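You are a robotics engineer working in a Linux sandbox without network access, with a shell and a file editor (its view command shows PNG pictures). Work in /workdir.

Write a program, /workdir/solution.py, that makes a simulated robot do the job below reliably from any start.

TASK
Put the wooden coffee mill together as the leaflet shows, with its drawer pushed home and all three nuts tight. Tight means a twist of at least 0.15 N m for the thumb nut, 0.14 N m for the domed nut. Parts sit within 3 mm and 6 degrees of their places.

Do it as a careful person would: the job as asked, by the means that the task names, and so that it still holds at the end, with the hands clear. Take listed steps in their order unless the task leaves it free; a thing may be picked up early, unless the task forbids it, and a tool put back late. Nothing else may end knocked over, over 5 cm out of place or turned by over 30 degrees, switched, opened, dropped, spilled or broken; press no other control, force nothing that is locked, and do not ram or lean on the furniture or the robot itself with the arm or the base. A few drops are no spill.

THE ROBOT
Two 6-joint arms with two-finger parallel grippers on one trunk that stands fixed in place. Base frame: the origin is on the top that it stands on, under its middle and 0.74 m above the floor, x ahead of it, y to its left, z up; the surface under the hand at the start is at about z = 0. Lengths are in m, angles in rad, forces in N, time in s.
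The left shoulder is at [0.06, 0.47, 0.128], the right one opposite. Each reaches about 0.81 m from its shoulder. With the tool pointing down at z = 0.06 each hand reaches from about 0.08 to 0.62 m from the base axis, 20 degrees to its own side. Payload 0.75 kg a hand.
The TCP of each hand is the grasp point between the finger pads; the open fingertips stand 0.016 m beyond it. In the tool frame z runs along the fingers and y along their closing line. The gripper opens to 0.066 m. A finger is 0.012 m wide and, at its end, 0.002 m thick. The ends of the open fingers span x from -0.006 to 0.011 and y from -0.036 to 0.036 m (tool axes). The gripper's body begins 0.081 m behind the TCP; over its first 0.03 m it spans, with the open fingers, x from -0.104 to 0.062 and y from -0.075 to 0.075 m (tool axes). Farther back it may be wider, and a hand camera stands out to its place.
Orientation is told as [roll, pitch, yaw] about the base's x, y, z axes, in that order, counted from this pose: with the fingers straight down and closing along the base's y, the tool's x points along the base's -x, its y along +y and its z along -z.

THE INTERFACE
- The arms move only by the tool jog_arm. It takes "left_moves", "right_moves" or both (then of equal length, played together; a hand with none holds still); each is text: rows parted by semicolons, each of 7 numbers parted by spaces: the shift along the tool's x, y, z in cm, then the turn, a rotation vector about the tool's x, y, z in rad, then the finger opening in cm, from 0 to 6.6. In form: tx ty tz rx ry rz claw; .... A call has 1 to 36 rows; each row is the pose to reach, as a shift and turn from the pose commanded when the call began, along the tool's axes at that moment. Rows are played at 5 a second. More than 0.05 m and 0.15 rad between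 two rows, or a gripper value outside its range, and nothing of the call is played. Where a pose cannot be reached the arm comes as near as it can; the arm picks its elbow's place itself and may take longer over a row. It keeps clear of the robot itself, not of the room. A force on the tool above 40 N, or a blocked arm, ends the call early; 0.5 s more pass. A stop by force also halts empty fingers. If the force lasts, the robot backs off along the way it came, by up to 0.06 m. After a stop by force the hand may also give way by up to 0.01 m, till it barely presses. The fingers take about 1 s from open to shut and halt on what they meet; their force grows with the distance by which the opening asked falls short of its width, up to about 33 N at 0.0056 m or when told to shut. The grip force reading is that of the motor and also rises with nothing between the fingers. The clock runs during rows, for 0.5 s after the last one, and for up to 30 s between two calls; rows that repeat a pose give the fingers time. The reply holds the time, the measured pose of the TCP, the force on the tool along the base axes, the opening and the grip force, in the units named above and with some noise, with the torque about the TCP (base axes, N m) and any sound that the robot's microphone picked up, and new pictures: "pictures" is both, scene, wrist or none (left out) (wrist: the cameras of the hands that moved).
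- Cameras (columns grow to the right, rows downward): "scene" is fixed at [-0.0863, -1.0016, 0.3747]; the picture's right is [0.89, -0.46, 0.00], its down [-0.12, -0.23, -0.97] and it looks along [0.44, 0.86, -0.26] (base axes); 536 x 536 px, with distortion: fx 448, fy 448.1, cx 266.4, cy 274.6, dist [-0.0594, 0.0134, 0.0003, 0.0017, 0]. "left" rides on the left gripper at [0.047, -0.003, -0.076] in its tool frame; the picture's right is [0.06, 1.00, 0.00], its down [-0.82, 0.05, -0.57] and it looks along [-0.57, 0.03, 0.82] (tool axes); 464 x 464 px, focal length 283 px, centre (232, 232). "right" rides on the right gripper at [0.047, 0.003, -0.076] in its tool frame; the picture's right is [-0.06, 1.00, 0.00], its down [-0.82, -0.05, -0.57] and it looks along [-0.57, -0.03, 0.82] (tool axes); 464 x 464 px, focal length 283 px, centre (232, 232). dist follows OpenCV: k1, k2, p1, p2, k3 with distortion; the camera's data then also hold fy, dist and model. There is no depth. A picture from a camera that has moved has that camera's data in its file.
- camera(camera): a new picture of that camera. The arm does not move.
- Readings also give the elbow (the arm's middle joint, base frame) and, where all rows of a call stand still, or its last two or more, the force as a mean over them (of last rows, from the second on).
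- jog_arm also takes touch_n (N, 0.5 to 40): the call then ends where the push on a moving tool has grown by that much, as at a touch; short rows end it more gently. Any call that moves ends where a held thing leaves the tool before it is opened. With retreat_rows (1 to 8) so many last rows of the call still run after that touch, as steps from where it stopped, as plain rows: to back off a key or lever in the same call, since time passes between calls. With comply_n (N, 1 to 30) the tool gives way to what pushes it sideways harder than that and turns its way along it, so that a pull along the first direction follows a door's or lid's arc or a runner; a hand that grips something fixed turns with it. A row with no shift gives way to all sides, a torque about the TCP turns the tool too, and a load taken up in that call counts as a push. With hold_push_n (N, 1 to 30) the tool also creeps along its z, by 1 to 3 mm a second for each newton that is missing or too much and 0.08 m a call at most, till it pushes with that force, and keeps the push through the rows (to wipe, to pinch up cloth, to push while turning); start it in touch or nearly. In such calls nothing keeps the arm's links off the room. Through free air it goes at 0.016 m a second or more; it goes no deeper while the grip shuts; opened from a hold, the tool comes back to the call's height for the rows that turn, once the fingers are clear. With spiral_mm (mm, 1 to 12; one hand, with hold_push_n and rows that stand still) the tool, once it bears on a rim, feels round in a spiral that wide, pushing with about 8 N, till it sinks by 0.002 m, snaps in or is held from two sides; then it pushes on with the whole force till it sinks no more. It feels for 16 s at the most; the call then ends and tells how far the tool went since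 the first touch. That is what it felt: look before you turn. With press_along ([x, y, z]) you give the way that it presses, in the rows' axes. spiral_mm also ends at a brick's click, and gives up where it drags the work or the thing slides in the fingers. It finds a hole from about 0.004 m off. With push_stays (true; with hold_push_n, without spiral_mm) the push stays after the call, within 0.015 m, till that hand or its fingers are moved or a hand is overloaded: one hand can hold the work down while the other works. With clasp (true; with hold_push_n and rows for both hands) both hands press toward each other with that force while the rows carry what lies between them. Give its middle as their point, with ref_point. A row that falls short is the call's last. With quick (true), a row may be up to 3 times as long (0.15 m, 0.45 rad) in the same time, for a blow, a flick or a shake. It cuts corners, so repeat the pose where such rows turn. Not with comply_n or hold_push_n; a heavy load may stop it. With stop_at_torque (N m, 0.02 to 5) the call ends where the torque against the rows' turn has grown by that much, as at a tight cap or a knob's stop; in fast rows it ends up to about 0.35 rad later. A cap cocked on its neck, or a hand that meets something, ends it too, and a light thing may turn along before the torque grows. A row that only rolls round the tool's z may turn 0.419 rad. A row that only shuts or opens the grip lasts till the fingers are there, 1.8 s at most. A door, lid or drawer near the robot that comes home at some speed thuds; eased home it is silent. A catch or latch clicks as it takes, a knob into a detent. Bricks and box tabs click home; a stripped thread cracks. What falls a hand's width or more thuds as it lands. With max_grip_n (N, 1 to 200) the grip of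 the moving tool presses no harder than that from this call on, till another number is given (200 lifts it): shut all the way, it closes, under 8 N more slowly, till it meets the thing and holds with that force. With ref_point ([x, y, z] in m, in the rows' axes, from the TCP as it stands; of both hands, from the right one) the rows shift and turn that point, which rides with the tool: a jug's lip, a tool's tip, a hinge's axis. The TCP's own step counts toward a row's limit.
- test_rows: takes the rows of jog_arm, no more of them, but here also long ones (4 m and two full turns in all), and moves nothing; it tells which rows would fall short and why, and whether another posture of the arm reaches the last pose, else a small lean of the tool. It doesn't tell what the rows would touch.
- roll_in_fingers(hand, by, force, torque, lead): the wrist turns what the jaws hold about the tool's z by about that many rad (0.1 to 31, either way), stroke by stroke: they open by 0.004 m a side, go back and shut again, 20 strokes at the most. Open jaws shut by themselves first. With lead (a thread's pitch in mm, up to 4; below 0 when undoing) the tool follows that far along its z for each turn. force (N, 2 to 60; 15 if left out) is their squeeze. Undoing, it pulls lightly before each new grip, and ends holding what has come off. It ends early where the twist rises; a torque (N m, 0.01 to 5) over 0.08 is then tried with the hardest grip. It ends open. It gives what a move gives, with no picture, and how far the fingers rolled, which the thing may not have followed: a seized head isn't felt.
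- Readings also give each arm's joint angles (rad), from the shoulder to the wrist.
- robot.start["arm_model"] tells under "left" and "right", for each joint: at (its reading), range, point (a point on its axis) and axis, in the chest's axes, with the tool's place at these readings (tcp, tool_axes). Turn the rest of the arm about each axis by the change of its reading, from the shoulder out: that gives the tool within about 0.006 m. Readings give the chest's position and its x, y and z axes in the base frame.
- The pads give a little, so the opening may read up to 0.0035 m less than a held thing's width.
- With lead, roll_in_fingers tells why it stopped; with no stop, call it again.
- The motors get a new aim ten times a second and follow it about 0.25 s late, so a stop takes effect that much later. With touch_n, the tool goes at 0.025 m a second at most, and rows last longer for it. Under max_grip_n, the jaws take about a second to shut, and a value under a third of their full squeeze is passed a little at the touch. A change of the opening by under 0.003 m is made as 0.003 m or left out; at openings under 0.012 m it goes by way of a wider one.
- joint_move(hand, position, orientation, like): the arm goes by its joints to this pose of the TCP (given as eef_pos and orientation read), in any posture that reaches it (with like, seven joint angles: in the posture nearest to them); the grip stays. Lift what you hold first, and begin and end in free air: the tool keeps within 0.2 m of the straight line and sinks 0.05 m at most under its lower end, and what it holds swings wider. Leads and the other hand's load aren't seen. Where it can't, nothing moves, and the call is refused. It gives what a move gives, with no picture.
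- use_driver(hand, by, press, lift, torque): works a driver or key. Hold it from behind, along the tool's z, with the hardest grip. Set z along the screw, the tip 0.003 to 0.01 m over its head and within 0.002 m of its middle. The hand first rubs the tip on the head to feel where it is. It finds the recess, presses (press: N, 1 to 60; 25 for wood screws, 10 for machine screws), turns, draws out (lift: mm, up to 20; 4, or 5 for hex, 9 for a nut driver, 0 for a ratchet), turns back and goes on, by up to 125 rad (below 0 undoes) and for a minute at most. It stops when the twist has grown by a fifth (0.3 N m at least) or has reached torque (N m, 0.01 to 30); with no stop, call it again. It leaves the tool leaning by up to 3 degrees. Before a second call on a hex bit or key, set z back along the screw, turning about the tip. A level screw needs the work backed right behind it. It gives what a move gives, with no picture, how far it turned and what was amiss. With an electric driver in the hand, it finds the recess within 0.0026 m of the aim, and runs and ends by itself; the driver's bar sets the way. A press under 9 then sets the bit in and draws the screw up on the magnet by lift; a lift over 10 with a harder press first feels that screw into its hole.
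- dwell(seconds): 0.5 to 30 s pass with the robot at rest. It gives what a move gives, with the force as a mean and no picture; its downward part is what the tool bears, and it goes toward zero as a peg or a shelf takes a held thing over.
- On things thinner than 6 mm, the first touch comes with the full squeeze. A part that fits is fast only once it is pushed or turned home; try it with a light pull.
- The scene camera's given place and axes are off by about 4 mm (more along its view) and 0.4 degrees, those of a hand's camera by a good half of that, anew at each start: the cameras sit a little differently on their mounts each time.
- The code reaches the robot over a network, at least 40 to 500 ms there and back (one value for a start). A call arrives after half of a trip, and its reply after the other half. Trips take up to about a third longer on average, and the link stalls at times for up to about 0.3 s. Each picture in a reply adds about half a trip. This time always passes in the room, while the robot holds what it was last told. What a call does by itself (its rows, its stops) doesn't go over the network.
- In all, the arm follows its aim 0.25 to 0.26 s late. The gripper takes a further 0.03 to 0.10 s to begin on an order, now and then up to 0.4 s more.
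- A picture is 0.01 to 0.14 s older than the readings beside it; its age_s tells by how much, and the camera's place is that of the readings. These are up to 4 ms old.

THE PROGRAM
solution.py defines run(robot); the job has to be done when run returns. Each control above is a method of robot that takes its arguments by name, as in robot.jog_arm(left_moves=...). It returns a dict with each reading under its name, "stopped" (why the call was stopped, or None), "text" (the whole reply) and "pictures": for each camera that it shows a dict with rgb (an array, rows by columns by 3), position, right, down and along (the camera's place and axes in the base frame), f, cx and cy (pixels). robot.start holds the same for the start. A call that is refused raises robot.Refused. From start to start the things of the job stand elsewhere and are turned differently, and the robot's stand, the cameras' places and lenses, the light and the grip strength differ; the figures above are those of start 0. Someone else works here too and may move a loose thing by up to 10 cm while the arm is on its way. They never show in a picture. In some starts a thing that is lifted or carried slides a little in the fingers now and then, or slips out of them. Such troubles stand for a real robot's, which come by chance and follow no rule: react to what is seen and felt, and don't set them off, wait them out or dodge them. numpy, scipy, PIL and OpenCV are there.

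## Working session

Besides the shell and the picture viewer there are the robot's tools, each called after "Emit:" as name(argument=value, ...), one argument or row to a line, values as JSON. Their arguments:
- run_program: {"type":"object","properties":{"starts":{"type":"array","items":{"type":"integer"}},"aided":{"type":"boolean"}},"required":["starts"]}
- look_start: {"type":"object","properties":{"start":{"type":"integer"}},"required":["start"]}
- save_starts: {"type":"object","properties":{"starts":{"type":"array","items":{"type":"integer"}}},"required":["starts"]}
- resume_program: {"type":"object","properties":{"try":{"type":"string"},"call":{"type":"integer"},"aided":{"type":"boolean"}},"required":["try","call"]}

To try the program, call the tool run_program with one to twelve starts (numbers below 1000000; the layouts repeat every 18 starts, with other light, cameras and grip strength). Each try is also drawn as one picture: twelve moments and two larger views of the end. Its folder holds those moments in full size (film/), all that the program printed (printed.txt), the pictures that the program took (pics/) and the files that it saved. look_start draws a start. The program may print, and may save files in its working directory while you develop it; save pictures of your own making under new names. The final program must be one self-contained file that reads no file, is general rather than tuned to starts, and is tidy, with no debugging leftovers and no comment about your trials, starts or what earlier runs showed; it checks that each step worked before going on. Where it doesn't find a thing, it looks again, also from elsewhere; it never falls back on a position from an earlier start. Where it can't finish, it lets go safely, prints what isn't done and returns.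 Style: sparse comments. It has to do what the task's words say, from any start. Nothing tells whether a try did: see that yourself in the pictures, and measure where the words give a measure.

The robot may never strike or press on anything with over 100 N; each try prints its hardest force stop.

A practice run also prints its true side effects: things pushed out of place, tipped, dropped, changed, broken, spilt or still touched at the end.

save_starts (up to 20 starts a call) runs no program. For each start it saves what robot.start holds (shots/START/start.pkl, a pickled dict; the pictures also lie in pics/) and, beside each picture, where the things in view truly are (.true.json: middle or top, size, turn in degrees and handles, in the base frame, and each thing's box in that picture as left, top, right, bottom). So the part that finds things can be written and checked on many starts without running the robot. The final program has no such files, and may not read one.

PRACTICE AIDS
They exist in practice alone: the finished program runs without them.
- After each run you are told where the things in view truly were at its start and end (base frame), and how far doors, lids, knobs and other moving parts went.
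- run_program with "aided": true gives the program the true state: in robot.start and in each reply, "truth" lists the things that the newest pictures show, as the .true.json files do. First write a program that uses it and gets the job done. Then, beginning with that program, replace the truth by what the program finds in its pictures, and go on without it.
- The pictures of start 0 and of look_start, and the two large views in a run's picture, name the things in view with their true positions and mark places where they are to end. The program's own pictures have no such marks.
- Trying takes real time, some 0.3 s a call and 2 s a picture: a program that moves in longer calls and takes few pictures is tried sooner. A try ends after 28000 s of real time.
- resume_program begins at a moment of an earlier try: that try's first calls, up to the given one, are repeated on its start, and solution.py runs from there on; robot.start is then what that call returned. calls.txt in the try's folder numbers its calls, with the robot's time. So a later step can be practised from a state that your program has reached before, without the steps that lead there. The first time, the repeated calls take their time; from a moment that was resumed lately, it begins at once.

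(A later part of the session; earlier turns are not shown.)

```bash
cd /workdir; cat dev/m16.py; echo ------; wc -l dev/{geo,vis,parts,kin,arm,cell,job,fin}.py; grep -n "def " dev/job.py
```

```text
def main(job,robot):
    real=job.pick
    def pick(arm,part,G,width):
        job.pick=real
        real(arm,part,shift(z=0.049)@G,0.0051)
        arm.load=(part,shift(z=0)@inv(G)); arm.grasped=[inv(G)]; arm.held=0.0102
    job.pick=pick
    for k,part in enumerate(job.steps[:4]):
        if k<getattr(job,'done',0): continue
        job.complete(part); job.done=k+1
    for arm in job.arms.values(): job.park(arm)
    job.left.look(); tell('')
------
    79 dev/geo.py
   282 dev/vis.py
   303 dev/parts.py
    58 dev/kin.py
   253 dev/arm.py
   435 dev/cell.py
   790 dev/job.py
    25 dev/fin.py
  2225 total
11:def heading(T):
15:def way_out(part, T):
20:def over_ground(distances, points):
29:    def strain(self, arm, T):
32:    def spare(self, arm, T, opening, lift, skip):
39:    def leeway(self, arm, part, G, opening):
52:    def burden(self, arm, room, T):
58:    def plan(self, arm, part):
62:        def once(T, rise, room):
88:    def close_on(self, arm, goal, width, gap, up=UP):
90:        def height():
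109:    def pick(self, arm, part, G, width):
126:    def mind_load(self, arm, view, least=0.4):
138:    def set_down(self, arm, T, gap=0.008):
146:    def release(self, arm, gap=0.008):
153:    def turnings(self, arm, part):
177:    def turn_over(self, arm, part):
197:    def free_spot(self, arm, part, posture, G, opening):
199:        def cost(T):
222:    def retrieve(self, arm, part):
236:    def takeable(self, arm, part):
244:    def slide_box(self, goal):
270:    def box_poses(self):
278:    def beyond(self, arm, B):
283:    def workable(self, B, margin=0.0):
286:    def nudge_box(self, arm, slack):
288:        def fingers(B, yaw, way):
291:        def pushed(B, yaw, way):
319:    def make_room(self, suits):
329:    def pusher(self, B, x, out, gap):
334:    def push_room(self, B, x, lift):
339:    def drawer_grasp(self, B, margin):
350:    def fit_drawer(self):
370:    def enter_drawer(self, arm, B, watched):
372:        def at(x, y, z=0.0):
391:    def sight_drawer(self, view):
405:    def push_drawer(self):
406:        def above(B):
410:        def suits(B, margin):
432:    def review_drawer(self):
444:    def overlook(self, arm, T):
456:    def sink(self, arm, goal, height, lowest):
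468:    def place(self, arm, part, seat):
470:        def goal(height=0.0):
502:    def seated(self, view, part):
515:    def centre_on(self, arm, nut, depth=0.0, wind=-WIND):
528:    def shut_on(self, arm, nut):
535:    def unhand(self, arm, nut):
544:    def run_down(self, arm, nut):
562:    def stroke(self, arm, torque):
568:    def twist(self, arm, nut, torques):
577:    def bear_down(self, arm, nut):
596:    def tighten(self, arm, nut):
608:    def start_thread(self, arm, nut):
617:    def screw_on(self, arm, nut):
636:    def take_back(self, arm, nut):
643:    def bar_crank(self):
656:    def unbar_crank(self):
662:    def turn_crank(self, nut):
695:    def sight_key(self, arm):
709:    def mount(self, arm, part):
721:    def check(self, arm, part):
731:    def step(self, arm, part):
753:    def let_go(self, arm):
762:    def complete(self, part):
784:    def prepare(self):
```

```bash
cd /workdir; sed -n 1,445p dev/job.py
```

```text
WIND = 2.85
ATTEMPTS = 6
TORQUES = (0.22, 0.22, 0.21, 0.2, 0.19, 0.18, 0.18, 0.18, 0.17, 0.17)
MOUTH = shift(0, -0.133, 0.010)


class NoGrasp(Trouble):
    """A part cannot be taken to its place as it lies."""


def heading(T):
    return yaw_of(T @ pose(DOWN))


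def way_out(part, T):
    """The way by which the hand at T comes and goes: straight up, or along its fingers from a part that lies aslant."""
    return UP if tilt_of(part.T) < 0.1 else -T[:3, 2]


def over_ground(distances, points):
    """The least of the hand points' distances, with more to spare far from the pads."""
    return (distances - 0.05 * np.linalg.norm(points - PADS[:3, 3], axis=1)).min()


class Job(Sight):
    """The steps of the leaflet."""
    way_back = None

    def strain(self, arm, T):
        return wrap(heading(T) - arm.bearing(T[:3, 3])) ** 2

    def spare(self, arm, T, opening, lift, skip):
        """Room round the hand at T, or -1 if it cannot get there from above."""
        q = arm.reach(shift(z=lift) @ T)
        if q is None or arm.reach(T, q) is None:
            return -1
        return self.room(apply(T, hand_points(opening)), skip)

    def leeway(self, arm, part, G, opening):
        """Room round the hand as it takes a part; where that has strayed, the ground and the way in count too."""
        T = part.T @ G
        if sum(norm(difference(T, U) / (0.01, 0.01, 0.01, 0.3, 0.3, 0.3)) < 1 for U in part.misses) > 1:
            return -1
        if not part.astray:
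            return self.spare(arm, T, opening, 0.04, [part])
        points, before = hand_points(opening), shift(*0.04 * way_out(part, T)) @ T
        room = over_ground(self.ground(apply(T, points)), points) if T[2, 2] < -0.4 else -1
        if room <= 0 or any(q is None or q[4] < 0.3 for q in (arm.reach(T), arm.reach(before))):
            return -1
        return min(room, self.spare(arm, T, opening, 0.04, [part]), self.room(apply(before, hand_points(OPEN)), [part]))

    def burden(self, arm, room, T):
        """What speaks against a pose that leaves the hand so much room and takes it as far as T."""
        if room <= 0:
            return np.inf
        return 300 * max(0, 0.004 - room) + 40 * max(0, arm.stretch(arm.reach(T)) - 0.575)

    def plan(self, arm, part):
        """The grasp and the seat that leave the arm room at both ends; a part in the hand keeps its grasp."""
        known, lift = {}, part.entries[0] + 0.02

        def once(T, rise, room):
            key = (T.round(4) + 0.0).tobytes()
            if key not in known:
                known[key] = self.burden(arm, room(), shift(z=rise) @ T)
            return known[key]

        keyed_to = self.collar if part is self.crank else self.shaft
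        key = spin(wrap(yaw_of(inv(self.box.T) @ keyed_to.T), np.pi / 2) if part.keyed else 0)
        grasps = [(inv(arm.load[1]), 0)] if arm.load else part.grasps()
        seats = [seat @ key for seat in part.seats()]
        options = [(2 * cost + 0.15 * self.strain(arm, part.T @ G) + 0.5 * self.strain(arm, self.box.T @ seat @ G),
                    G, seat) for G, cost in grasps for seat in seats]
        choice = np.inf, None, None
        for cost, G, seat in sorted(options, key=lambda o: o[0]):
            T = self.box.T @ seat @ G
            if cost < choice[0] and not arm.load:
                cost += once(part.T @ G, 0.04, lambda: self.leeway(arm, part, G, part.width + part.gap))
            if cost < choice[0]:
                cost += once(T, lift, lambda: self.spare(arm, T, part.width + 0.008, lift, [part]))
            if cost < choice[0]:
                choice = cost, G, seat
        if choice[1] is None:
            raise NoGrasp('there is no way to take the %s to its place' % part.name)
        note('plan', part.name, 'cost %.2f' % choice[0], 'yaw', np.degrees([heading(part.T @ choice[1]), heading(self.box.T @ choice[2] @ choice[1])]).round(), 'lean', np.degrees(tilt_of(choice[1] @ pose(DOWN))).round())
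        return choice[1:]

    def close_on(self, arm, goal, width, gap, up=UP):
        """Come down round something that wide and shut the fingers on it."""
        def height():
            return (arm.T - goal)[:3, 3] @ up

        arm.opening = min(width + gap, OPEN)
        arm.settle(shift(*0.016 * up) @ goal, 0.0006, back=0.008 * up)
        arm.go_on(shift(*0.005 * up) @ goal, 0.0015, learn=0.7)
        arm.go_on(goal)
        if height() > 0.0015:
            arm.go_on(shift(*-0.002 * up) @ goal)
        arm.relax(-0.4)
        if height() > 0.004:
            raise Trouble('the %s fingers met something' % arm.name)
        arm.grip(0)
        note('closed', (difference(arm.T, goal) * 1000).round(1)[:3], 'width', arm.width, arm.reply[arm.name + '_gripper_force'])
        if not max(width - 0.004, 0.0004) < arm.width < width + 0.004:
            arm.grip(min(width + gap, OPEN))
            arm.move(shift(*0.03 * up) @ arm.T, 0.005)
            raise Trouble('the %s fingers missed their hold' % arm.name)

    def pick(self, arm, part, G, width):
        up, arm.opening = way_out(part, part.T @ G), OPEN
        part.misses.append(part.T @ G)
        part.T = self.sight_part(self.look_from(arm, shift(*0.04 * up) @ part.T @ G), part)
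        arm.opening = np.clip(width + part.gap, 0.03, OPEN)
        arm.move(shift(*0.022 * up) @ part.T @ G, 0.008, hold=2)
        if norm(difference(self.sight_part(arm.look(), part), part.T)[:2]) > 0.003:
            raise Trouble('the %s has moved' % part.name)
        self.close_on(arm, part.T @ G, width, part.gap, up)
        part.misses.pop()
        grip = inv(arm.T) @ part.T
        grip[1, 3] = inv(G)[1, 3]
        arm.load, arm.grasped, arm.held = (part, grip), [grip], arm.width
        part.origin = apply(part.T, part.middle)
        arm.move(shift(z=0.03) @ arm.T, 0.006)
        self.mind_load(arm, arm.look(), 0.0)

    def mind_load(self, arm, view, least=0.4):
        """Keep track of the part in the hand; if it has slid too far, lower it where it came from and let go."""
        if self.sight_load(arm, view) >= least and abs(arm.width - arm.held) < 0.002:
            return
        part, grip = arm.load[0], arm.grasped[0]
        goal, height = part.T @ inv(grip), part.radius + 0.02
        arm.load = part, shift(z=part.radius) @ grip
        self.travel(arm, shift(z=height) @ goal)
        self.sink(arm, goal, height, 0.004)
        self.release(arm)
        raise Trouble('the %s has slid in the fingers' % part.name)

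    def set_down(self, arm, T, gap=0.008):
        goal = T @ inv(arm.load[1])
        self.travel(arm, shift(z=0.03) @ goal)
        arm.settle(shift(z=0.016) @ goal, 0.0006)
        arm.go_on(shift(z=0.005) @ goal, 0.0015, learn=0.7)
        arm.go_on(goal)
        self.release(arm, gap)

    def release(self, arm, gap=0.008):
        part, grip = arm.load
        part.T, arm.load = arm.T @ grip, None
        arm.opening = min(arm.width + 0.001 + gap, OPEN)
        arm.relax(0)
        arm.move(shift(*0.025 * way_out(part, arm.T)) @ arm.T, 0.005)

    def turnings(self, arm, part):
        """Ways to take a part as it lies and leave it on a flat top: (cost, hold, width, posture), the best first."""
        slants = [tool_pose((0, 0, 0), 0, lean) @ pose(rotation((roll, 0, 0)))
                  for lean in np.radians(np.arange(-55, 61, 5)) for roll in np.radians([0, 20, -20, 40, -40])]
        slants = [U for U in slants if U[2, 2] < -0.49]
        ups = np.array([U[2, :3] for U in slants])
        holds = [(G @ shift(z=-back), width, 60 * back) for G, width in part.holds for back in (0, 0.003)]
        lowest, options = {}, []
        for G, width, cost in holds + [(G, part.width, 0.0) for G, _ in part.grasps()]:
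            T = part.T @ G
            if T[2, 2] > -0.49 or abs(T[2, 1]) > (0.45 if width > 0.003 else 0.9):
                continue
            if width not in lowest:
                points = hand_points(min(width + 0.016, OPEN))
                lowest[width] = np.array([over_ground(points @ up, points) for up in ups]) - 0.001
            foot = (apply(inv(G), part.shape.points) @ ups.T).min(0)
            costs = (np.abs(np.arccos(np.clip(ups @ G[2, :3], -1, 1)) - part.goal)
                     + 100 * np.maximum(foot - lowest[width], 0)
                     + 0.3 * np.arccos(-ups[:, 2]) + 0.5 * np.abs(ups[:, 1]))
            k = costs.argmin()
            cost += costs[k] + 0.3 * np.arccos(-T[2, 2]) + abs(T[2, 1]) + 0.04 * self.strain(arm, T)
            options.append((cost, G, width, shift(z=-min(foot[k], lowest[width][k])) @ slants[k] @ inv(G)))
        return sorted(options, key=lambda o: o[0])

    def turn_over(self, arm, part):
        """Move a part that cannot be mounted from where it lies to a free spot, and leave it as upright as may be."""
        choice, options = (np.inf, None, None, None), self.turnings(arm, part)
        for graze in (0, 0.002, 0.005):
            for cost, G, width, posture in options:
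                if cost < choice[0]:
                    room = self.leeway(arm, part, G, min(width + part.gap, OPEN)) + graze
                    cost += 0.3 * self.burden(arm, room, shift(z=0.04) @ part.T @ G)
                if cost < choice[0]:
                    choice = cost, G, width, posture
            if choice[0] < np.inf:
                break
        _, G, width, posture = choice
        if G is None:
            raise Trouble('the %s lies where the fingers cannot take it' % part.name)
        spot = self.free_spot(arm, part, posture, G, min(width + 0.016, OPEN))
        note('turn over', part.name, 'cost %.2f' % choice[0], 'width', width, 'tilts', np.degrees([tilt_of(part.T), tilt_of(spot)]).round(), 'leans', np.degrees([tilt_of(X @ G @ pose(DOWN)) for X in (part.T, spot)]).round(), spot[:3, 3])
        self.pick(arm, part, G, width)
        self.set_down(arm, spot, 0.016)

    def free_spot(self, arm, part, posture, G, opening):
        """Where on its board a part may be put down in that posture; one that stays lying is laid across the arm."""
        def cost(T):
            along = T[:2, 2] @ spin(arm.bearing(T[:, 3]))[:2, 0]
            return 8 * norm((T - board.T)[:2, 3]) + 0.5 * self.strain(arm, T @ G) + part.goal * abs(along)

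        board, grid = self.boards[arm.name], np.arange(-0.1, 0.11, 0.02)
        posture = shift(*-apply(posture, part.middle)[:2]) @ posture
        if board.T is None:
            raise Trouble('there is no board to put the %s on' % part.name)
        spots = [board.T @ spin(yaw, (x, y, BOARD)) @ posture for x in grid for y in grid for yaw in YAWS]
        spots.sort(key=cost)
        for margin in (0.025, 0.01):
            for T in spots:
                local = apply(inv(board.T) @ T, part.points)
                if ((np.abs(local[:, :2]) > board.solids[0][3:5] - margin).any()
                        or self.room(apply(T, part.points), [part]) < margin
                        or any(distance(local, s).min() < margin for s in board.solids[1:])):
                    continue
                hand = apply(inv(board.T) @ T @ G, hand_points(opening))
                if (all(distance(hand, s).min() > 0.005 for s in board.solids[1:])
                        and self.spare(arm, T @ G, opening, 0.04, [part]) > 0.008 and arm.reach(T @ G)[4] > 0.35):
                    return T
        raise Trouble('there is no free spot for the %s' % part.name)

    def retrieve(self, arm, part):
        """Find a part that has strayed, and turn it over until it can be taken to its place."""
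        for _ in range(5):
            axis = UP if part.T is None else part.T[:3, 2]
            self.find(arm, part)
            if part.reversible and part.T[:3, 2] @ axis < 0:
                part.reverse()
            tell(NAMES[part.name], 'mill box')
            part.mounted = part.engaged(inv(self.box.T @ part.seat) @ part.T)
            if part.mounted or self.takeable(arm, part):
                return
            self.turn_over(arm, part)
        raise Trouble('the %s does not come upright' % part.name)

    def takeable(self, arm, part):
        if part is self.drawer:
            return any(self.leeway(arm, part, G, 0.02) > 0.002 for G, _ in part.grasps())
        try:
            return bool(self.plan(arm, part))
        except NoGrasp:
            return False

    def slide_box(self, goal):
        """Hold the box's top between its bore and its edge, and slide it to goal."""
        for _ in range(3):
            miss = difference(self.box.T, goal)
            note('box off', (miss * 1000).round(1)[[0, 1, 5]])
            if norm(miss[:2]) < 0.005 and abs(miss[5]) < 0.06:
                return
            options = [(max(self.strain(arm, B @ G) for B in (self.box.T, goal)) + (arm is self.right), arm, G)
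                       for arm in self.arms.values() for G, _ in self.box.grasps()
                       if all(self.spare(arm, B @ G, 0.058, 0.04, [self.box, self.drawer]) > 0.008
                              for B in (self.box.T, goal))]
            if not options:
                raise Trouble('neither hand can move the box')
            _, arm, G = min(options, key=lambda o: o[0])
            self.park(self.other(arm))
            arm.opening = OPEN
            B = self.sight_box(self.look_from(arm, shift(z=0.04) @ self.box.T @ G))
            self.close_on(arm, B @ G, self.box.width, self.box.gap)
            hold = inv(self.box.T) @ arm.T
            arm.move(goal @ hold, 0.004)
            arm.opening = 0.056
            arm.relax(0)
            self.move_box(arm.T @ inv(hold))
            arm.move(shift(z=0.04) @ arm.T, 0.008)
            self.sight_box(arm.look())

    def box_poses(self):
        """Poses of the box that suit both hands, the nearest to where it was found first."""
        moves = [(x, y, turn) for x in np.arange(-0.03, 0.09, 0.014) for y in np.arange(-0.108, 0.07, 0.012)
                 for turn in np.radians([0, -10, -20, 10, 20])]
        moves.sort(key=lambda m: np.hypot(*m[:2]) / 0.02 + abs(m[2]) / 0.25)
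        poses = (moved(self.home, np.array([x, y, 0, 0, 0, turn])) for x, y, turn in moves)
        return (B for B in poses if self.workable(B, 0.01))

    def beyond(self, arm, B):
        """How far a box at B lies out of an arm's range: its middle for the left, its far post for the right."""
        x, limit = (0, 0.592) if arm is self.left else (-0.05, 0.525)
        return norm((apply(B, (x, 0, 0)) - arm.chain.shoulder)[:2]) - limit

    def workable(self, B, margin=0.0):
        return all(self.beyond(arm, B) < -margin for arm in self.arms.values())

    def nudge_box(self, arm, slack):
        """Have the other hand push the mill, by the edge of its top, until it lies at most slack out of range."""
        def fingers(B, yaw, way):
            return B @ spin(yaw) @ shift(way) @ pinch(-71, 0, 82, 0, 0.25)

        def pushed(B, yaw, way):
            return B @ spin(yaw) @ shift(way) @ spin(-yaw)

        other = self.other(arm)
        for _ in range(3):
            B = self.box.T
            if self.beyond(arm, B) < slack:
                return
            options = [(max(self.beyond(arm, pushed(B, yaw, way)), -0.015) + 0.1 * way, yaw, way)
                       for yaw in np.arange(4) * np.pi / 2 for way in np.arange(0.01, 0.061, 0.01)
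                       if self.spare(other, fingers(B, yaw, -0.012), OPEN, 0.04, [self.box]) > 0.006
                       and other.reach(shift(z=0.04) @ fingers(B, yaw, way)) is not None]
            cost, yaw, way = min(options, default=(np.inf, 0, 0))
            if cost > self.beyond(arm, B):
                return
            note('nudge', np.degrees(yaw), way, self.beyond(arm, B), cost)
            self.park(arm)
            other.opening = OPEN
            B = self.sight_box(self.look_from(other, shift(z=0.04) @ fingers(B, yaw, -0.012)))
            other.move(fingers(B, yaw, -0.012), 0.006)
            other.move(fingers(B, yaw, way), 0.003)
            self.move_box(pushed(B, yaw, way))
            other.move(fingers(B, yaw, way - 0.012), 0.006)
            other.move(shift(z=0.04) @ other.T, 0.008)
            self.sight_box(other.look())
            tell('')
            self.park(other)

    def make_room(self, suits):
        """Slide the box until suits(pose, margin) holds for it."""
        goals = (B for B in self.box_poses() if suits(B, 0.014))
        while not suits(self.box.T, 0.007):
            goal = next(goals, None)
            if goal is None:
                raise Trouble('there is no room in front of the box for the drawer')
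            self.slide_box(goal)
        self.park(self.right)

    def pusher(self, B, x, out, gap):
        """The tool pose with the shut fingers gap short of the drawer's front; it leans back to pass under the top."""
        lean = np.interp(out, (0, 0.045), (0.53 if self.hopper.mounted else 0.4, 0.2))
        return B @ shift(y=-out - gap) @ Drawer.seat @ pinch(np.copysign(25, x), 12 * lean - 53, 25, np.pi / 2, lean)

    def push_room(self, B, x, lift):
        """Room round the hand as it pushes the drawer, at side x, into a box at B."""
        return min(self.spare(self.left, self.pusher(B, x, out, 0.008), 0.02, lift, [self.drawer, self.box])
                   for out in (0.045, 0))

    def drawer_grasp(self, B, margin):
        """A grasp that takes the drawer into a box at B, or None."""
        arm, skip = self.left, [self.drawer, self.box]
        if self.room(apply(B @ MOUTH, self.drawer.points), skip) < margin:
            return None
        for G, _ in self.drawer.grasps():
            room = min(self.spare(arm, B @ MOUTH @ G, 0.02, 0.05, skip), self.push_room(B, G[0, 3], 0.05))
            if room > margin + 0.006 and self.leeway(arm, self.drawer, G, 0.02) > 0.002:
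                return G
        return None

    def fit_drawer(self):
        arm, drawer = self.left, self.drawer
        self.make_room(lambda B, margin: self.workable(B) and self.drawer_grasp(B, margin) is not None)
        G = self.drawer_grasp(self.box.T, 0.007)
        note('drawer grasp', G[:3, 3], np.degrees(tilt_of(G @ pose(DOWN))))
        arm.opening = OPEN
        B = self.sight_box(self.look_from(arm, shift(z=0.02) @ self.box.T @ MOUTH @ G))
        watched = self.sight_box(self.right.look())
        drawer.side, drawer.pushed = G[0, 3], False
        self.pick(arm, drawer, G, drawer.width)
        self.travel(arm, B @ shift(z=0.04) @ MOUTH @ inv(arm.load[1]))
        try:
            self.enter_drawer(arm, B, watched)
        except Trouble:
            if arm.load:
                arm.move(self.box.T @ shift(y=-0.005, z=0.002) @ MOUTH @ inv(arm.load[1]), 0.005)
            raise
        drawer.mounted = True
        self.release(arm)

    def enter_drawer(self, arm, B, watched):
        """Slide the drawer in the hand into the box at B, while the other camera watches whether that gives way."""
        def at(x, y, z=0.0):
            return B @ shift(x, y - 0.063, 0.010 + z) @ inv(arm.load[1])

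        for x in (0, 0.001, -0.001, 0.002, -0.002):
            arm.move(at(x, -0.068, 0.012), 0.006)
            before, watched = watched, self.sight_box(self.right.look())
            B = watched @ inv(before) @ B if norm(difference(watched, before)[:2]) > 0.002 else B
            self.mind_load(arm, arm.look())
            arm.settle(at(x, -0.060, 0.003), 0.0005, 0.0012, back=B[:3, :3] @ (0, -0.004, 0.006))
            arm.go_on(at(x, -0.057, -0.001))
            tell('drawer', 'mill box')
            arm.go_on(at(x, -0.043, -0.001))
            pushed = difference(self.sight_box(self.right.look()), watched)
            note('in', (B[:3, :3].T @ difference(arm.T, at(x, -0.043))[:3] * 1000).round(1), (pushed * 1000).round(1))
            if norm((difference(arm.T, at(x, -0.043)) - pushed)[:2]) < 0.005:
                return arm.go_on(at(x, -0.017 - inv(arm.load[1])[1, 3]), 0.003)
            arm.move(at(x, -0.066), 0.003)
        raise Trouble('the drawer does not go in')

    def sight_drawer(self, view):
        """How far the drawer stands out of the box."""
        B = self.sight_box(view)
        found = best(fit([view], Drawer.mark, B @ shift(y=-out) @ Drawer.seat,
                         freedom(B, (0.7, 3, 0.5 + 40 * out), (0.3 + 50 * out, 0.3, 0.7)),
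                         [(Box.shape, B)], (6, 4, 2.5)) for out in np.arange(0, 0.08, 0.005))
        out = -(inv(B @ Drawer.seat) @ found.T)[1, 3]
        note('drawer out %.1f' % (out * 1000), '%.2f' % found.score, found.count, show=(view, [(Drawer.shape, found.T), (Box.shape, B)]))
        if found.score < FOUND:
            self.drawer.mounted = False
            raise Trouble('the drawer is not in the box')
        self.drawer.T = self.box.T @ shift(y=-out) @ Drawer.seat
        return out

    def push_drawer(self):
        def above(B):
            out = -(inv(self.box.T @ drawer.seat) @ drawer.T)[1, 3]
            return shift(z=0.04) @ self.pusher(B, drawer.side, out, 0.008 + max(0, 0.03 - out))

        def suits(B, margin):
            return arm.reach(above(B)) is not None and self.push_room(B, drawer.side, 0.04) > margin

        arm, drawer = self.left, self.drawer
        for _ in range(7):
            self.make_room(suits)
            arm.opening = OPEN
            out = self.sight_drawer(self.look_from(arm, above(self.box.T)))
            tell('drawer', 'mill box')
            if out < 0.0012:
                return
            # A drawer that has skewed takes the box along; a push at its other side frees it.
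            if drawer.pushed and out > 0.004:
                drawer.side, drawer.pushed = -drawer.side, False
                continue
            arm.grip(0)
            arm.move(self.pusher(self.box.T, drawer.side, out, 0.008), 0.006)
            arm.move(self.pusher(self.box.T, drawer.side, 0, -0.004), 0.002)
            drawer.T, drawer.pushed = self.box.T @ drawer.seat, True
            arm.move(shift(z=0.01) @ self.pusher(self.box.T, drawer.side, 0, 0.015), 0.006)
        raise Trouble('the drawer does not go home')

    def review_drawer(self):
        """Push the drawer home again if a jolt has let it slide out."""
        arm, drawer, B = self.left, self.drawer, self.box.T
        self.park(self.right)
        arm.opening = OPEN
        front = apply(B, (0, -0.06, 0.06))
        views = (self.look_at(arm, front, yaw_of(B) + np.pi / 2 - turn, 0.85, 0.2) for turn in (0.6, 0.9, 0.3, 1.2))
        view = next(filter(None, views), None)
        if view is None or self.sight_drawer(view) > 0.0018:
            drawer.side, drawer.pushed = max((1, -1), key=lambda side: self.push_room(B, side, 0.04)), False
            self.push_drawer()

    def overlook(self, arm, T):
        """A clear pose over T, drawn back until the camera has the near edge of the box's top in view."""
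```

```bash
cd /workdir; sed -n 444,790p dev/job.py; cat dev/dbg.py
```

```text
    def overlook(self, arm, T):
        """A clear pose over T, drawn back until the camera has the near edge of the box's top in view."""
        for rise in np.arange(0, 0.1, 0.01):
            camera = shift(z=rise) @ T @ arm.mount
            ray = camera[:3, :3] @ (0, -0.8, 1)
            near = camera[:3, 3] + ray * (0.095 - camera[2, 3]) / ray[2]
            ahead = spin(heading(T))[:3, 0]
            back = shift(*-ahead * max(0, (near - self.box.T[:3, 3]) @ ahead + 0.095)) @ shift(z=rise) @ T
            if self.clear(arm, arm.reach(back)):
                return back
        return T

    def sink(self, arm, goal, height, lowest):
        """Lower the tool from height over goal until it is held up; tells how high it then is."""
        while True:
            before = arm.T[2, 3]
            height -= 0.005
            arm.go_on(shift(z=height) @ goal)
            reached = arm.T[2, 3] - goal[2, 3]
            halted = reached - height > 0.008 and before - arm.T[2, 3] < 0.001
            if reached < lowest or halted or reached - height > 0.014:
                note('sunk to %.1f' % (reached * 1000), (difference(arm.T, goal) * 1000).round(1)[[0, 1, 3, 4, 5]])
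                return reached

    def place(self, arm, part, seat):
        """Lower the part in the hand on to its seat, or on to its thread."""
        def goal(height=0.0):
            return shift(z=height) @ B @ seat @ inv(arm.load[1])

        B, top, height = self.box.T, part.entries[0] + 0.02, part.entries[-1] + 0.004
        for attempt in range(6):
            view = self.look_from(arm, self.overlook(arm, goal(top)))
            self.mind_load(arm, view)
            B = self.sight_box(view)
            if self.spare(arm, goal(), arm.width, top, [part]) <= (0 if part.keyed else 0.003):
                seat = self.plan(arm, part)[1]
            over = self.route(arm, goal(top), 0.02)
            arm.follow(over + arm.line(goal(height + 0.01), 0.008, over[-1])[1:], learn=0)
            view = arm.look()
            self.mind_load(arm, view)
            B = self.sight_box(view, B) @ spin(2.2 * attempt) @ shift(0.0008 * (attempt > 1)) @ spin(-2.2 * attempt)
            arm.settle(goal(height))
            reached = self.sink(arm, goal(), height, part.thread - 0.003)
            for turn in (0.3, -0.6, 0.9, -1.2, 1.45) if part.keyed else ():
                if 0.005 < reached < part.entries[0] - 0.005:
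                    arm.roll(turn, 0.06)
                    seat = seat @ spin(-turn)
                    before, reached = reached, arm.T[2, 3] - goal()[2, 3]
                    note('wiggle', turn, 'reached %.1f' % (reached * 1000))
                    if reached < before - 0.002:
                        arm.goal = arm.line(goal(reached))[-1]
                        reached = self.sink(arm, goal(), reached, -0.003)
            if reached < part.thread + 0.0035:
                return
            arm.relax(0)
            arm.move(shift(z=top - reached) @ arm.T, 0.006)
        raise Trouble('the %s does not go on' % part.name)

    def seated(self, view, part):
        """Whether the view shows the part at its seat."""
        B = self.sight_box(view)
        T = B @ part.seat @ spin(yaw_of(inv(B) @ part.T))
        spread = freedom(T, (0.7, 0.7, 2.5), (1, 1 + 20 * part.droop, 4 if part.period else 0))
        found = best(fit([view], part.shape, T @ pose(rotation((0, droop, 0)), (0, 0, 0.03 * droop)), spread,
                         self.around(T, [part]), (8, 6, 4, 2.5)) for droop in {0, part.droop, 1.3 * part.droop})
        note('seated', part.name, '%.2f' % found.score, found.count, (difference(found.T, T) * 1000).round(1), show=(view, [(part.shape, found.T)] + self.around(T, [part])))
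        if found.score < LIKELY or not part.seated(inv(B @ part.seat) @ found.T):
            return False
        part.T = self.box.T @ part.seat @ spin(yaw_of(inv(B) @ found.T))
        return True

    def centre_on(self, arm, nut, depth=0.0, wind=-WIND):
        """Put the open fingers round a nut on its thread, depth from the middle of the last joint."""
        arm.opening = nut.width + 0.018
        arm.roll(wind - arm.q[5])
        centre = apply(self.sight_box(arm.look()) @ nut.seat, (0, 0, 0.019))
        goal, height = tool_pose(centre, heading(arm.T)) @ shift(-depth), arm.T[2, 3] - centre[2]
        if height > 0.032:
            arm.move(shift(z=height) @ goal, 0.006)
        miss = arm.settle(goal, 0.0006, 0.001)
        arm.relax(0)
        if norm(miss[:3]) > 0.004:
            raise Trouble('the fingers do not get round the %s' % nut.name)

    def shut_on(self, arm, nut):
        arm.grip(0)
        if abs(arm.width - nut.width + 0.0015) > 0.0015:
            note('bad hold', arm.width)
            return False
        return True

    def unhand(self, arm, nut):
        """Open the fingers round a nut, or over it if it has got out from between them; tells whether it was there."""
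        there = arm.width > nut.width - 0.005
        if not there:
            note('nut lost', arm.width)
            arm.move(shift(z=0.04) @ arm.T, 0.006)
        arm.grip(nut.width + 0.009)
        return there

    def run_down(self, arm, nut):
        """Turn a nut, stroke by stroke, until it is felt to seat."""
        self.centre_on(arm, nut)
        for _ in range(4 + int(max(nut.to_turn, 0) / (2 * WIND))):
            if not self.shut_on(arm, nut):
                self.unhand(arm, nut)
                self.centre_on(arm, nut)
                continue
            start = arm.q[5]
            quick = np.clip(nut.to_turn - 1, 0, WIND - start)
            free = (quick < 0.1 or arm.roll(quick, 0.25, stop_at_torque=0.1))
            free = free and (WIND - arm.q[5] < 0.1 or arm.roll(WIND - arm.q[5], 0.08, stop_at_torque=0.1))
            nut.to_turn -= arm.q[5] - start
            if not self.unhand(arm, nut) or not free:
                break
            arm.roll(-WIND - arm.q[5])
        note('run down, left %.1f' % nut.to_turn)

    def stroke(self, arm, torque):
        """A short turn; tells whether the wrist felt that torque."""
        felt = not arm.roll(0.53, 0.06, stop_at_torque=torque) and 'torque' in str(arm.reply['stopped'])
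        note('stroke', torque, felt, arm.width, arm.reply['right_torque'][2], arm.reply['right_ft_force'][2], 'q6 %.2f' % (arm.q[5] + WIND), *[t['yaw'] for n, t in truth(SPY[0].last).items() if 'nut' in n and t['centre'][2] > 0.1])
        return felt

    def twist(self, arm, nut, torques):
        """Twist a seated nut, each time with a fresh hold in the middle of the pads, until a torque is felt."""
        for k, torque in enumerate(torques):
            self.centre_on(arm, nut, 0.003, 0.13 * k - WIND)
            felt = self.shut_on(arm, nut) and self.stroke(arm, torque)
            if self.unhand(arm, nut) and felt:
                return True
        return False

    def bear_down(self, arm, nut):
        """Twist a nut on which the grip alone slips, with the fingertips pressed on its shoulder."""
        shoulder = apply(self.sight_box(arm.look()) @ nut.seat, (0, 0, nut.shoulder + 0.0157))
        arm.move(shift(z=shoulder[2] + 0.012 - arm.T[2, 3]) @ arm.T, 0.005)
        arm.roll(-WIND - arm.q[5])
        goal = tool_pose(shoulder, heading(arm.T)) @ shift(-0.004)
        arm.grip(0.018)
        arm.settle(shift(z=0.005) @ goal, 0.0005)
        arm.go_on(shift(z=-0.014) @ goal, 0.003)
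        if isinstance(nut, DomedNut):
            arm.grip(0)
        note('bear', (difference(arm.T, goal) * 1000).round(1)[:3])
        felt = self.stroke(arm, 0.18)
        arm.opening = arm.width + 0.004
        arm.relax(0)
        arm.move(shift(z=0.008) @ goal, 0.004)
        arm.grip(nut.width + 0.018)
        return felt

    def tighten(self, arm, nut):
        """Twist a nut as hard as the fingers can; tells whether it is seated."""
        if not self.twist(arm, nut, [0.1]):
            return False
        if (self.twist(arm, nut, TORQUES) or any(self.bear_down(arm, nut) for _ in range(4))
                or self.twist(arm, nut, [nut.torque] * 4)):
            return True
        if not self.twist(arm, nut, [0.11] * 2):
            return False
        print('The fingers slip on the %s before %.2f N m is felt.' % (nut.name, nut.torque))
        return True

    def start_thread(self, arm, nut):
        arm.relax(0.5)
        start, nut.to_turn = arm.q[5], 2 * np.pi * nut.thread / nut.pitch
        arm.roll(WIND - start, 0.25, stop_at_torque=0.1)
        nut.to_turn -= arm.q[5] - start
        nut.T, arm.load = self.box.T @ nut.seat, None
        arm.grip(nut.width + 0.018)
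        arm.relax(0)

    def screw_on(self, arm, nut):
        above = apply(self.box.T @ nut.seat, (0, 0, 0.045))
        nut.to_turn = max(nut.to_turn, 2 * np.pi * (inv(self.box.T @ nut.seat) @ nut.T)[2, 3] / nut.pitch)
        nut.T = self.box.T @ nut.seat
        if norm(arm.T[:2, 3] - above[:2]) > 0.005:
            arm.opening = nut.width + 0.018
            self.travel(arm, tool_pose(above, arm.bearing(above)))
        for _ in range(4):
            self.run_down(arm, nut)
            tell(NAMES[nut.name], 'crank', 'mill box')
            nut.tight = self.tighten(arm, nut)
            if nut.tight:
                arm.move(shift(z=0.025) @ arm.T, 0.005)
                return
        nut.mounted = False
        if nut.astray and nut.reversible and nut.to_turn < -40:
            self.take_back(arm, nut)
        raise Trouble('the %s does not come tight' % nut.name)

    def take_back(self, arm, nut):
        """Lift a nut off its post: one that spins freely after a fall is upside down."""
        spot = spin(yaw_of(nut.T), nut.origin - nut.middle)
        self.pick(arm, nut, min((G for G, _ in nut.grasps()), key=lambda G: self.strain(arm, nut.T @ G)), nut.width)
        self.set_down(arm, spot)
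        nut.reverse()

    def bar_crank(self):
        """Hold the shut left fingers level in the way of the crank's knob."""
        arm, centre = self.left, self.box.T[:3, 3]
        plane = shift(*centre) @ spin(arm.bearing(centre))
        goal = plane @ tool_pose((-0.084, 0, 0.178), 0, 1.3)
        arm.opening = 0
        # The wrist is straightened in the plane of the arm, where it cannot flip.
        way = [plane @ tool_pose((-0.2, 0, 0.22), 0, 0.2), goal @ shift(z=-0.06)]
        for T in way:
            self.travel(arm, T)
        self.way_back = way[::-1]
        arm.move(goal, 0.01)

    def unbar_crank(self):
        if self.way_back:
            self.left.move(self.way_back[0], 0.01)
            self.travel(self.left, self.way_back[1])
        self.way_back = None

    def turn_crank(self, nut):
        """Turn the crank, by its nut, to where the leaflet shows it."""
        arm, crank = self.right, self.crank
        for tolerance in (0.03, 0.03, 0.04, 0.05, 0.06):
            arm.opening = OPEN
            centre = self.box.T[:3, 3] + (0, 0, 0.16)
            view = self.look_at(arm, centre, arm.bearing(centre), 0.75, 0.22)
            if view is None:
                break
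            seat = self.sight_box(view) @ crank.seat
            found = best(fit([view], crank.shape, T, freedom(T, (0.7, 0.7, 0.7), (0.5, 2, 4)),
                             self.around(T, [crank]), (8, 4, 2.5))
                         for _, T in search([view], crank.shape, seat, 0.002, crank.turns(0.07)))
            angle = yaw_of(inv(seat) @ found.T)
            note('crank at %.0f' % np.degrees(angle), '%.2f' % found.score, found.count, show=(view, [(crank.shape, found.T)]))
            tell('crank')
            crank.T = self.box.T @ crank.seat @ spin(angle)
            if found.score < FOUND:
                break
            if abs(angle) < tolerance:
                return
            angle = (angle + 0.7) % (2 * np.pi) - 0.7
            above = tool_pose(apply(self.box.T @ nut.seat, (0, 0, 0.045)), arm.bearing(centre))
            arm.opening = nut.width + 0.018
            self.travel(arm, above)
            self.centre_on(arm, nut, wind=-angle / 2)
            if self.shut_on(arm, nut):
                arm.roll(angle, 0.12, stop_at_torque=0.12)
                crank.T = self.box.T @ crank.seat
            arm.grip(nut.width + 0.018)
            arm.move(shift(z=0.025) @ arm.T, 0.005)
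        raise Trouble('the crank is not where the leaflet shows it')

    def sight_key(self, arm):
        """How the square on the shaft is turned."""
        arm.opening = OPEN
        top = self.box.T[:3, 3] + (0, 0, 0.15)
        view = self.look_at(arm, top, arm.bearing(top), 0.6, 0.16)
        if view:
            seat = self.sight_box(view) @ Shaft.seat
            found = best(fit([view], Shaft.mark, seat @ spin(turn), freedom(seat, (0.7, 0.7, 0.5), (0, 0, 6)),
                             self.around(seat, [self.shaft]), (4, 2.5)) for turn in self.shaft.turns(np.radians(10)))
            note('key %.0f' % np.degrees(wrap(yaw_of(inv(seat) @ found.T), np.pi / 2)), '%.2f' % found.score, found.count, show=(view, [(Shaft.shape, found.T)]))
            tell('burr shaft')
            if found.score > FOUND:
                self.shaft.T = self.box.T @ Shaft.seat @ spin(yaw_of(inv(seat) @ found.T))

    def mount(self, arm, part):
        if part is self.collar:
            self.sight_key(arm)
        G, seat = self.plan(arm, part)
        self.pick(arm, part, G, part.width)
        self.place(arm, part, seat)
        if part.thread:
            self.start_thread(arm, part)
        else:
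            self.release(arm)
        part.mounted = True

    def check(self, arm, part):
        """See that a part sits in its place, from a second side if need be."""
        arm.grip(OPEN)
        seated = self.seated(arm.look(), part)
        tell(NAMES[part.name], 'mill box')
        target = apply(self.box.T @ part.seat, part.middle)
        if not seated and not any(self.seated(view, part) for view in self.close_views(arm, target, 0.18)):
            part.mounted = part.tight = False
            raise Trouble('the %s does not sit in its place' % part.name)

    def step(self, arm, part):
        """One step of the leaflet, taken up from wherever it has got to."""
        if part is self.drawer:
            if not part.mounted:
                self.fit_drawer()
            self.push_drawer()
            if not self.workable(self.box.T, -0.003):
                self.slide_box(next(self.box_poses()))
            return
        self.park(self.other(arm))
        if isinstance(part, DomedNut) and not part.tight:
            self.bar_crank()
        if not part.mounted:
            self.mount(arm, part)
        if part.thread and not part.tight:
            self.screw_on(arm, part)
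        self.check(arm, part)
        if isinstance(part, DomedNut):
            self.unbar_crank()
            self.park(self.left)
            self.turn_crank(part)

    def let_go(self, arm):
        """Put down what the hand holds and draw it back."""
        if arm is self.left:
            self.unbar_crank()
        if arm.load:
            arm.move(shift(z=0.03) @ arm.T, 0.006)
            self.set_down(arm, arm.load[0].T)
        arm.grip(min(max(arm.opening, arm.width + 0.008), OPEN))

    def complete(self, part):
        arm = self.arms[part.hand]
        for attempt in range(ATTEMPTS):
            try:
                if attempt:
                    for hand in self.arms.values():
                        self.let_go(hand)
                    self.park(self.other(arm))
                    arm.opening = OPEN
                    self.find_box(arm)
                    if part is not self.drawer:
                        self.nudge_box(arm, 0.015 - 0.005 * attempt)
                if not part.mounted and (attempt or part.T is None):
                    self.retrieve(arm, part)
                return self.step(arm, part)
            except Trouble as trouble:
                print('Trouble with the %s: %s.' % (part.name, trouble))
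                tell(NAMES[part.name], 'mill box')
        for hand in self.arms.values():
            self.let_go(hand)
        raise Trouble('the %s is not done' % part.name)

    def prepare(self):
        self.park(self.left)
        for arm in (self.right, self.left):
            self.calibrate(arm)
            self.survey(arm)
            self.park(arm)
        self.home = self.box.T
import pickle, time, base64, zlib, traceback
from PIL import Image
np.set_printoptions(precision=4,suppress=True,linewidth=200)
import builtins
def print(*a,**k):
    with open('out.txt','a') as f: builtins.print(*a,**k,file=f)
LOG=[]; VIEWS=[]; TAG=['']; SHOWN=[]; SPY=[]
def note(*a,show=None):
    if show:
        v,items=show; SHOWN.append((v.i,[(next((c.__name__ for c in Part.__subclasses__() if c.shape is s),None),T) for s,T in items],v.T,a[0]))
        a=a+('<%d v%d>'%(len(SHOWN)-1,v.i),)
    print('[%d]'%SPY[0].n,*a)
class Spy:
    def __init__(s, robot, n=0): s._r=robot; s.start=robot.start; s.Refused=robot.Refused; s.n=n; s.last=robot.start; SPY.append(s)
    def __getattr__(s,k):
        f=getattr(s._r,k)
        def g(**kw):
            a=f(**kw); s.n+=1
            if 'truth' in a: s.last=a
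            extra=[l for l in a['text'].split('\n') if not l.startswith(('left_','right_','time_s','chest','truth'))and 'allow a turn' not in l and 'stops so far' not in l]
            if (extra and k!='camera') or a['stopped']: print('  [%d] %s NOTE'%(s.n,k), '|'.join(extra or [a['stopped']]).replace('; the commanded pose is now the measured one',''))
            LOG.append((k,kw,{x:y for x,y in a.items() if x!='pictures'}))
            return a
        return g
def truth(reply):
    T={}
    for t in reply.get('truth') or []: T[t['name'] if t['name'] not in T else t['name']+'2']=t
    return T
def tpose(t): return spin(np.radians(t['yaw']), (t['centre'][0],t['centre'][1],t['foot_top_z'][0]))
NAMES={'drawer':'grounds drawer','burr ring':'burr ring','burr shaft':'burr shaft','hopper':'brass hopper','bridge':'shaft bridge','thumb nut':'thumb nut','collar':'notched collar','crank':'mill crank','domed nut':'domed nut','box':'mill box'}
def tell(*names):
    T=truth(SPY[0].last); b=T.get('mill box'); out=[]
    for n,t in T.items():
        if any(x in n for x in names):
            if n=='mill box' or not b: out.append('%s %s %d/%d'%(n,t['centre'][:2],t['yaw'],t['tilt']))
            else: out.append('%s %s %d/%d'%(n,(apply(inv(tpose(b)),t['centre'])*1000).round().astype(int),t['yaw']-b['yaw'],t['tilt']))
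    if out: print('   TRUTH','; '.join(out))
_look=Arm.look
def look(self,*a,**k):
    v=_look(self,*a,**k); v.i=len(VIEWS)
    VIEWS.append(dict(n=self.name,tag=TAG[0],call=self.robot.n,rgb=v.rgb,f=v.f,q=v.q,width=v.width,T=v.T,tool=v.tool,mount=self.mount,truth=self.robot.last.get('truth'),load=self.load and (type(self.load[0]).__name__,self.load[1])))
    return v
Arm.look=look
STATES={}
def plain(o): return {k:v for k,v in vars(o).items() if isinstance(v,(np.ndarray,float,int,bool,str,type(None),np.floating)) and k!='points'}
def snapshot(job,name):
    parts=[job.box]+job.steps+list(job.boards.values())
    s=dict(call=SPY[0].n,job=plain(job),unseen=dict(job.unseen),parts=[plain(p) for p in parts],cov=job.calibration.covariance,
           start={k:SPY[0].start[k] for k in ('arm_model','chest position')},
           arms={n:(plain(a),a.chain.errors,a.load and (parts.index(a.load[0]),a.load[1])) for n,a in job.arms.items()})
    STATES[name]=pickle.dumps(s); print('== STATE',name,'call',SPY[0].n,'t',SPY[0].last.get('time_s'))
def begin(robot):
    if 'RESUME' not in globals(): return Job(Spy(robot))
    s=pickle.loads(zlib.decompress(base64.b64decode(RESUME))); spy=Spy(robot,s['call'])
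    spy.start=dict(robot.start,**s['start']); cam=dict(right=(1,0,0),down=(0,1,0),along=(0,0,1),position=(0,0,0)); spy.start['pictures']=dict(left=cam,right=cam)
    job=Job(spy); parts=[job.box]+job.steps+list(job.boards.values()); vars(job).update(s['job']); job.unseen=s['unseen']; job.calibration.covariance=s['cov']
    for p,d in zip(parts,s['parts']): vars(p).update(d)
    for n,(d,e,l) in s['arms'].items():
        a=job.arms[n]; vars(a).update(d); a.chain.errors=e; a.load=l and (parts[l[0]],l[1])
    r=spy.dwell(seconds=0.5)
    for a in job.arms.values():
        q=a.q; a.note(r); a.aim=a.aim+a.q-q; a.goal=a.q
        if np.abs(a.q-q).max()>0.01: print('resumed off',a.name,a.q-q); assert np.abs(a.q-q).max()<0.04
    return job
def dump(**more): pickle.dump(dict(start=SPY[0].start,log=LOG,views=VIEWS,shown=SHOWN,states=STATES,**more), open('log.pkl','wb'))
def run(robot):
    job=begin(robot)
    try: main(job,SPY[0])
    except Exception: print(traceback.format_exc())
    finally: dump(box=job.box.T)
```

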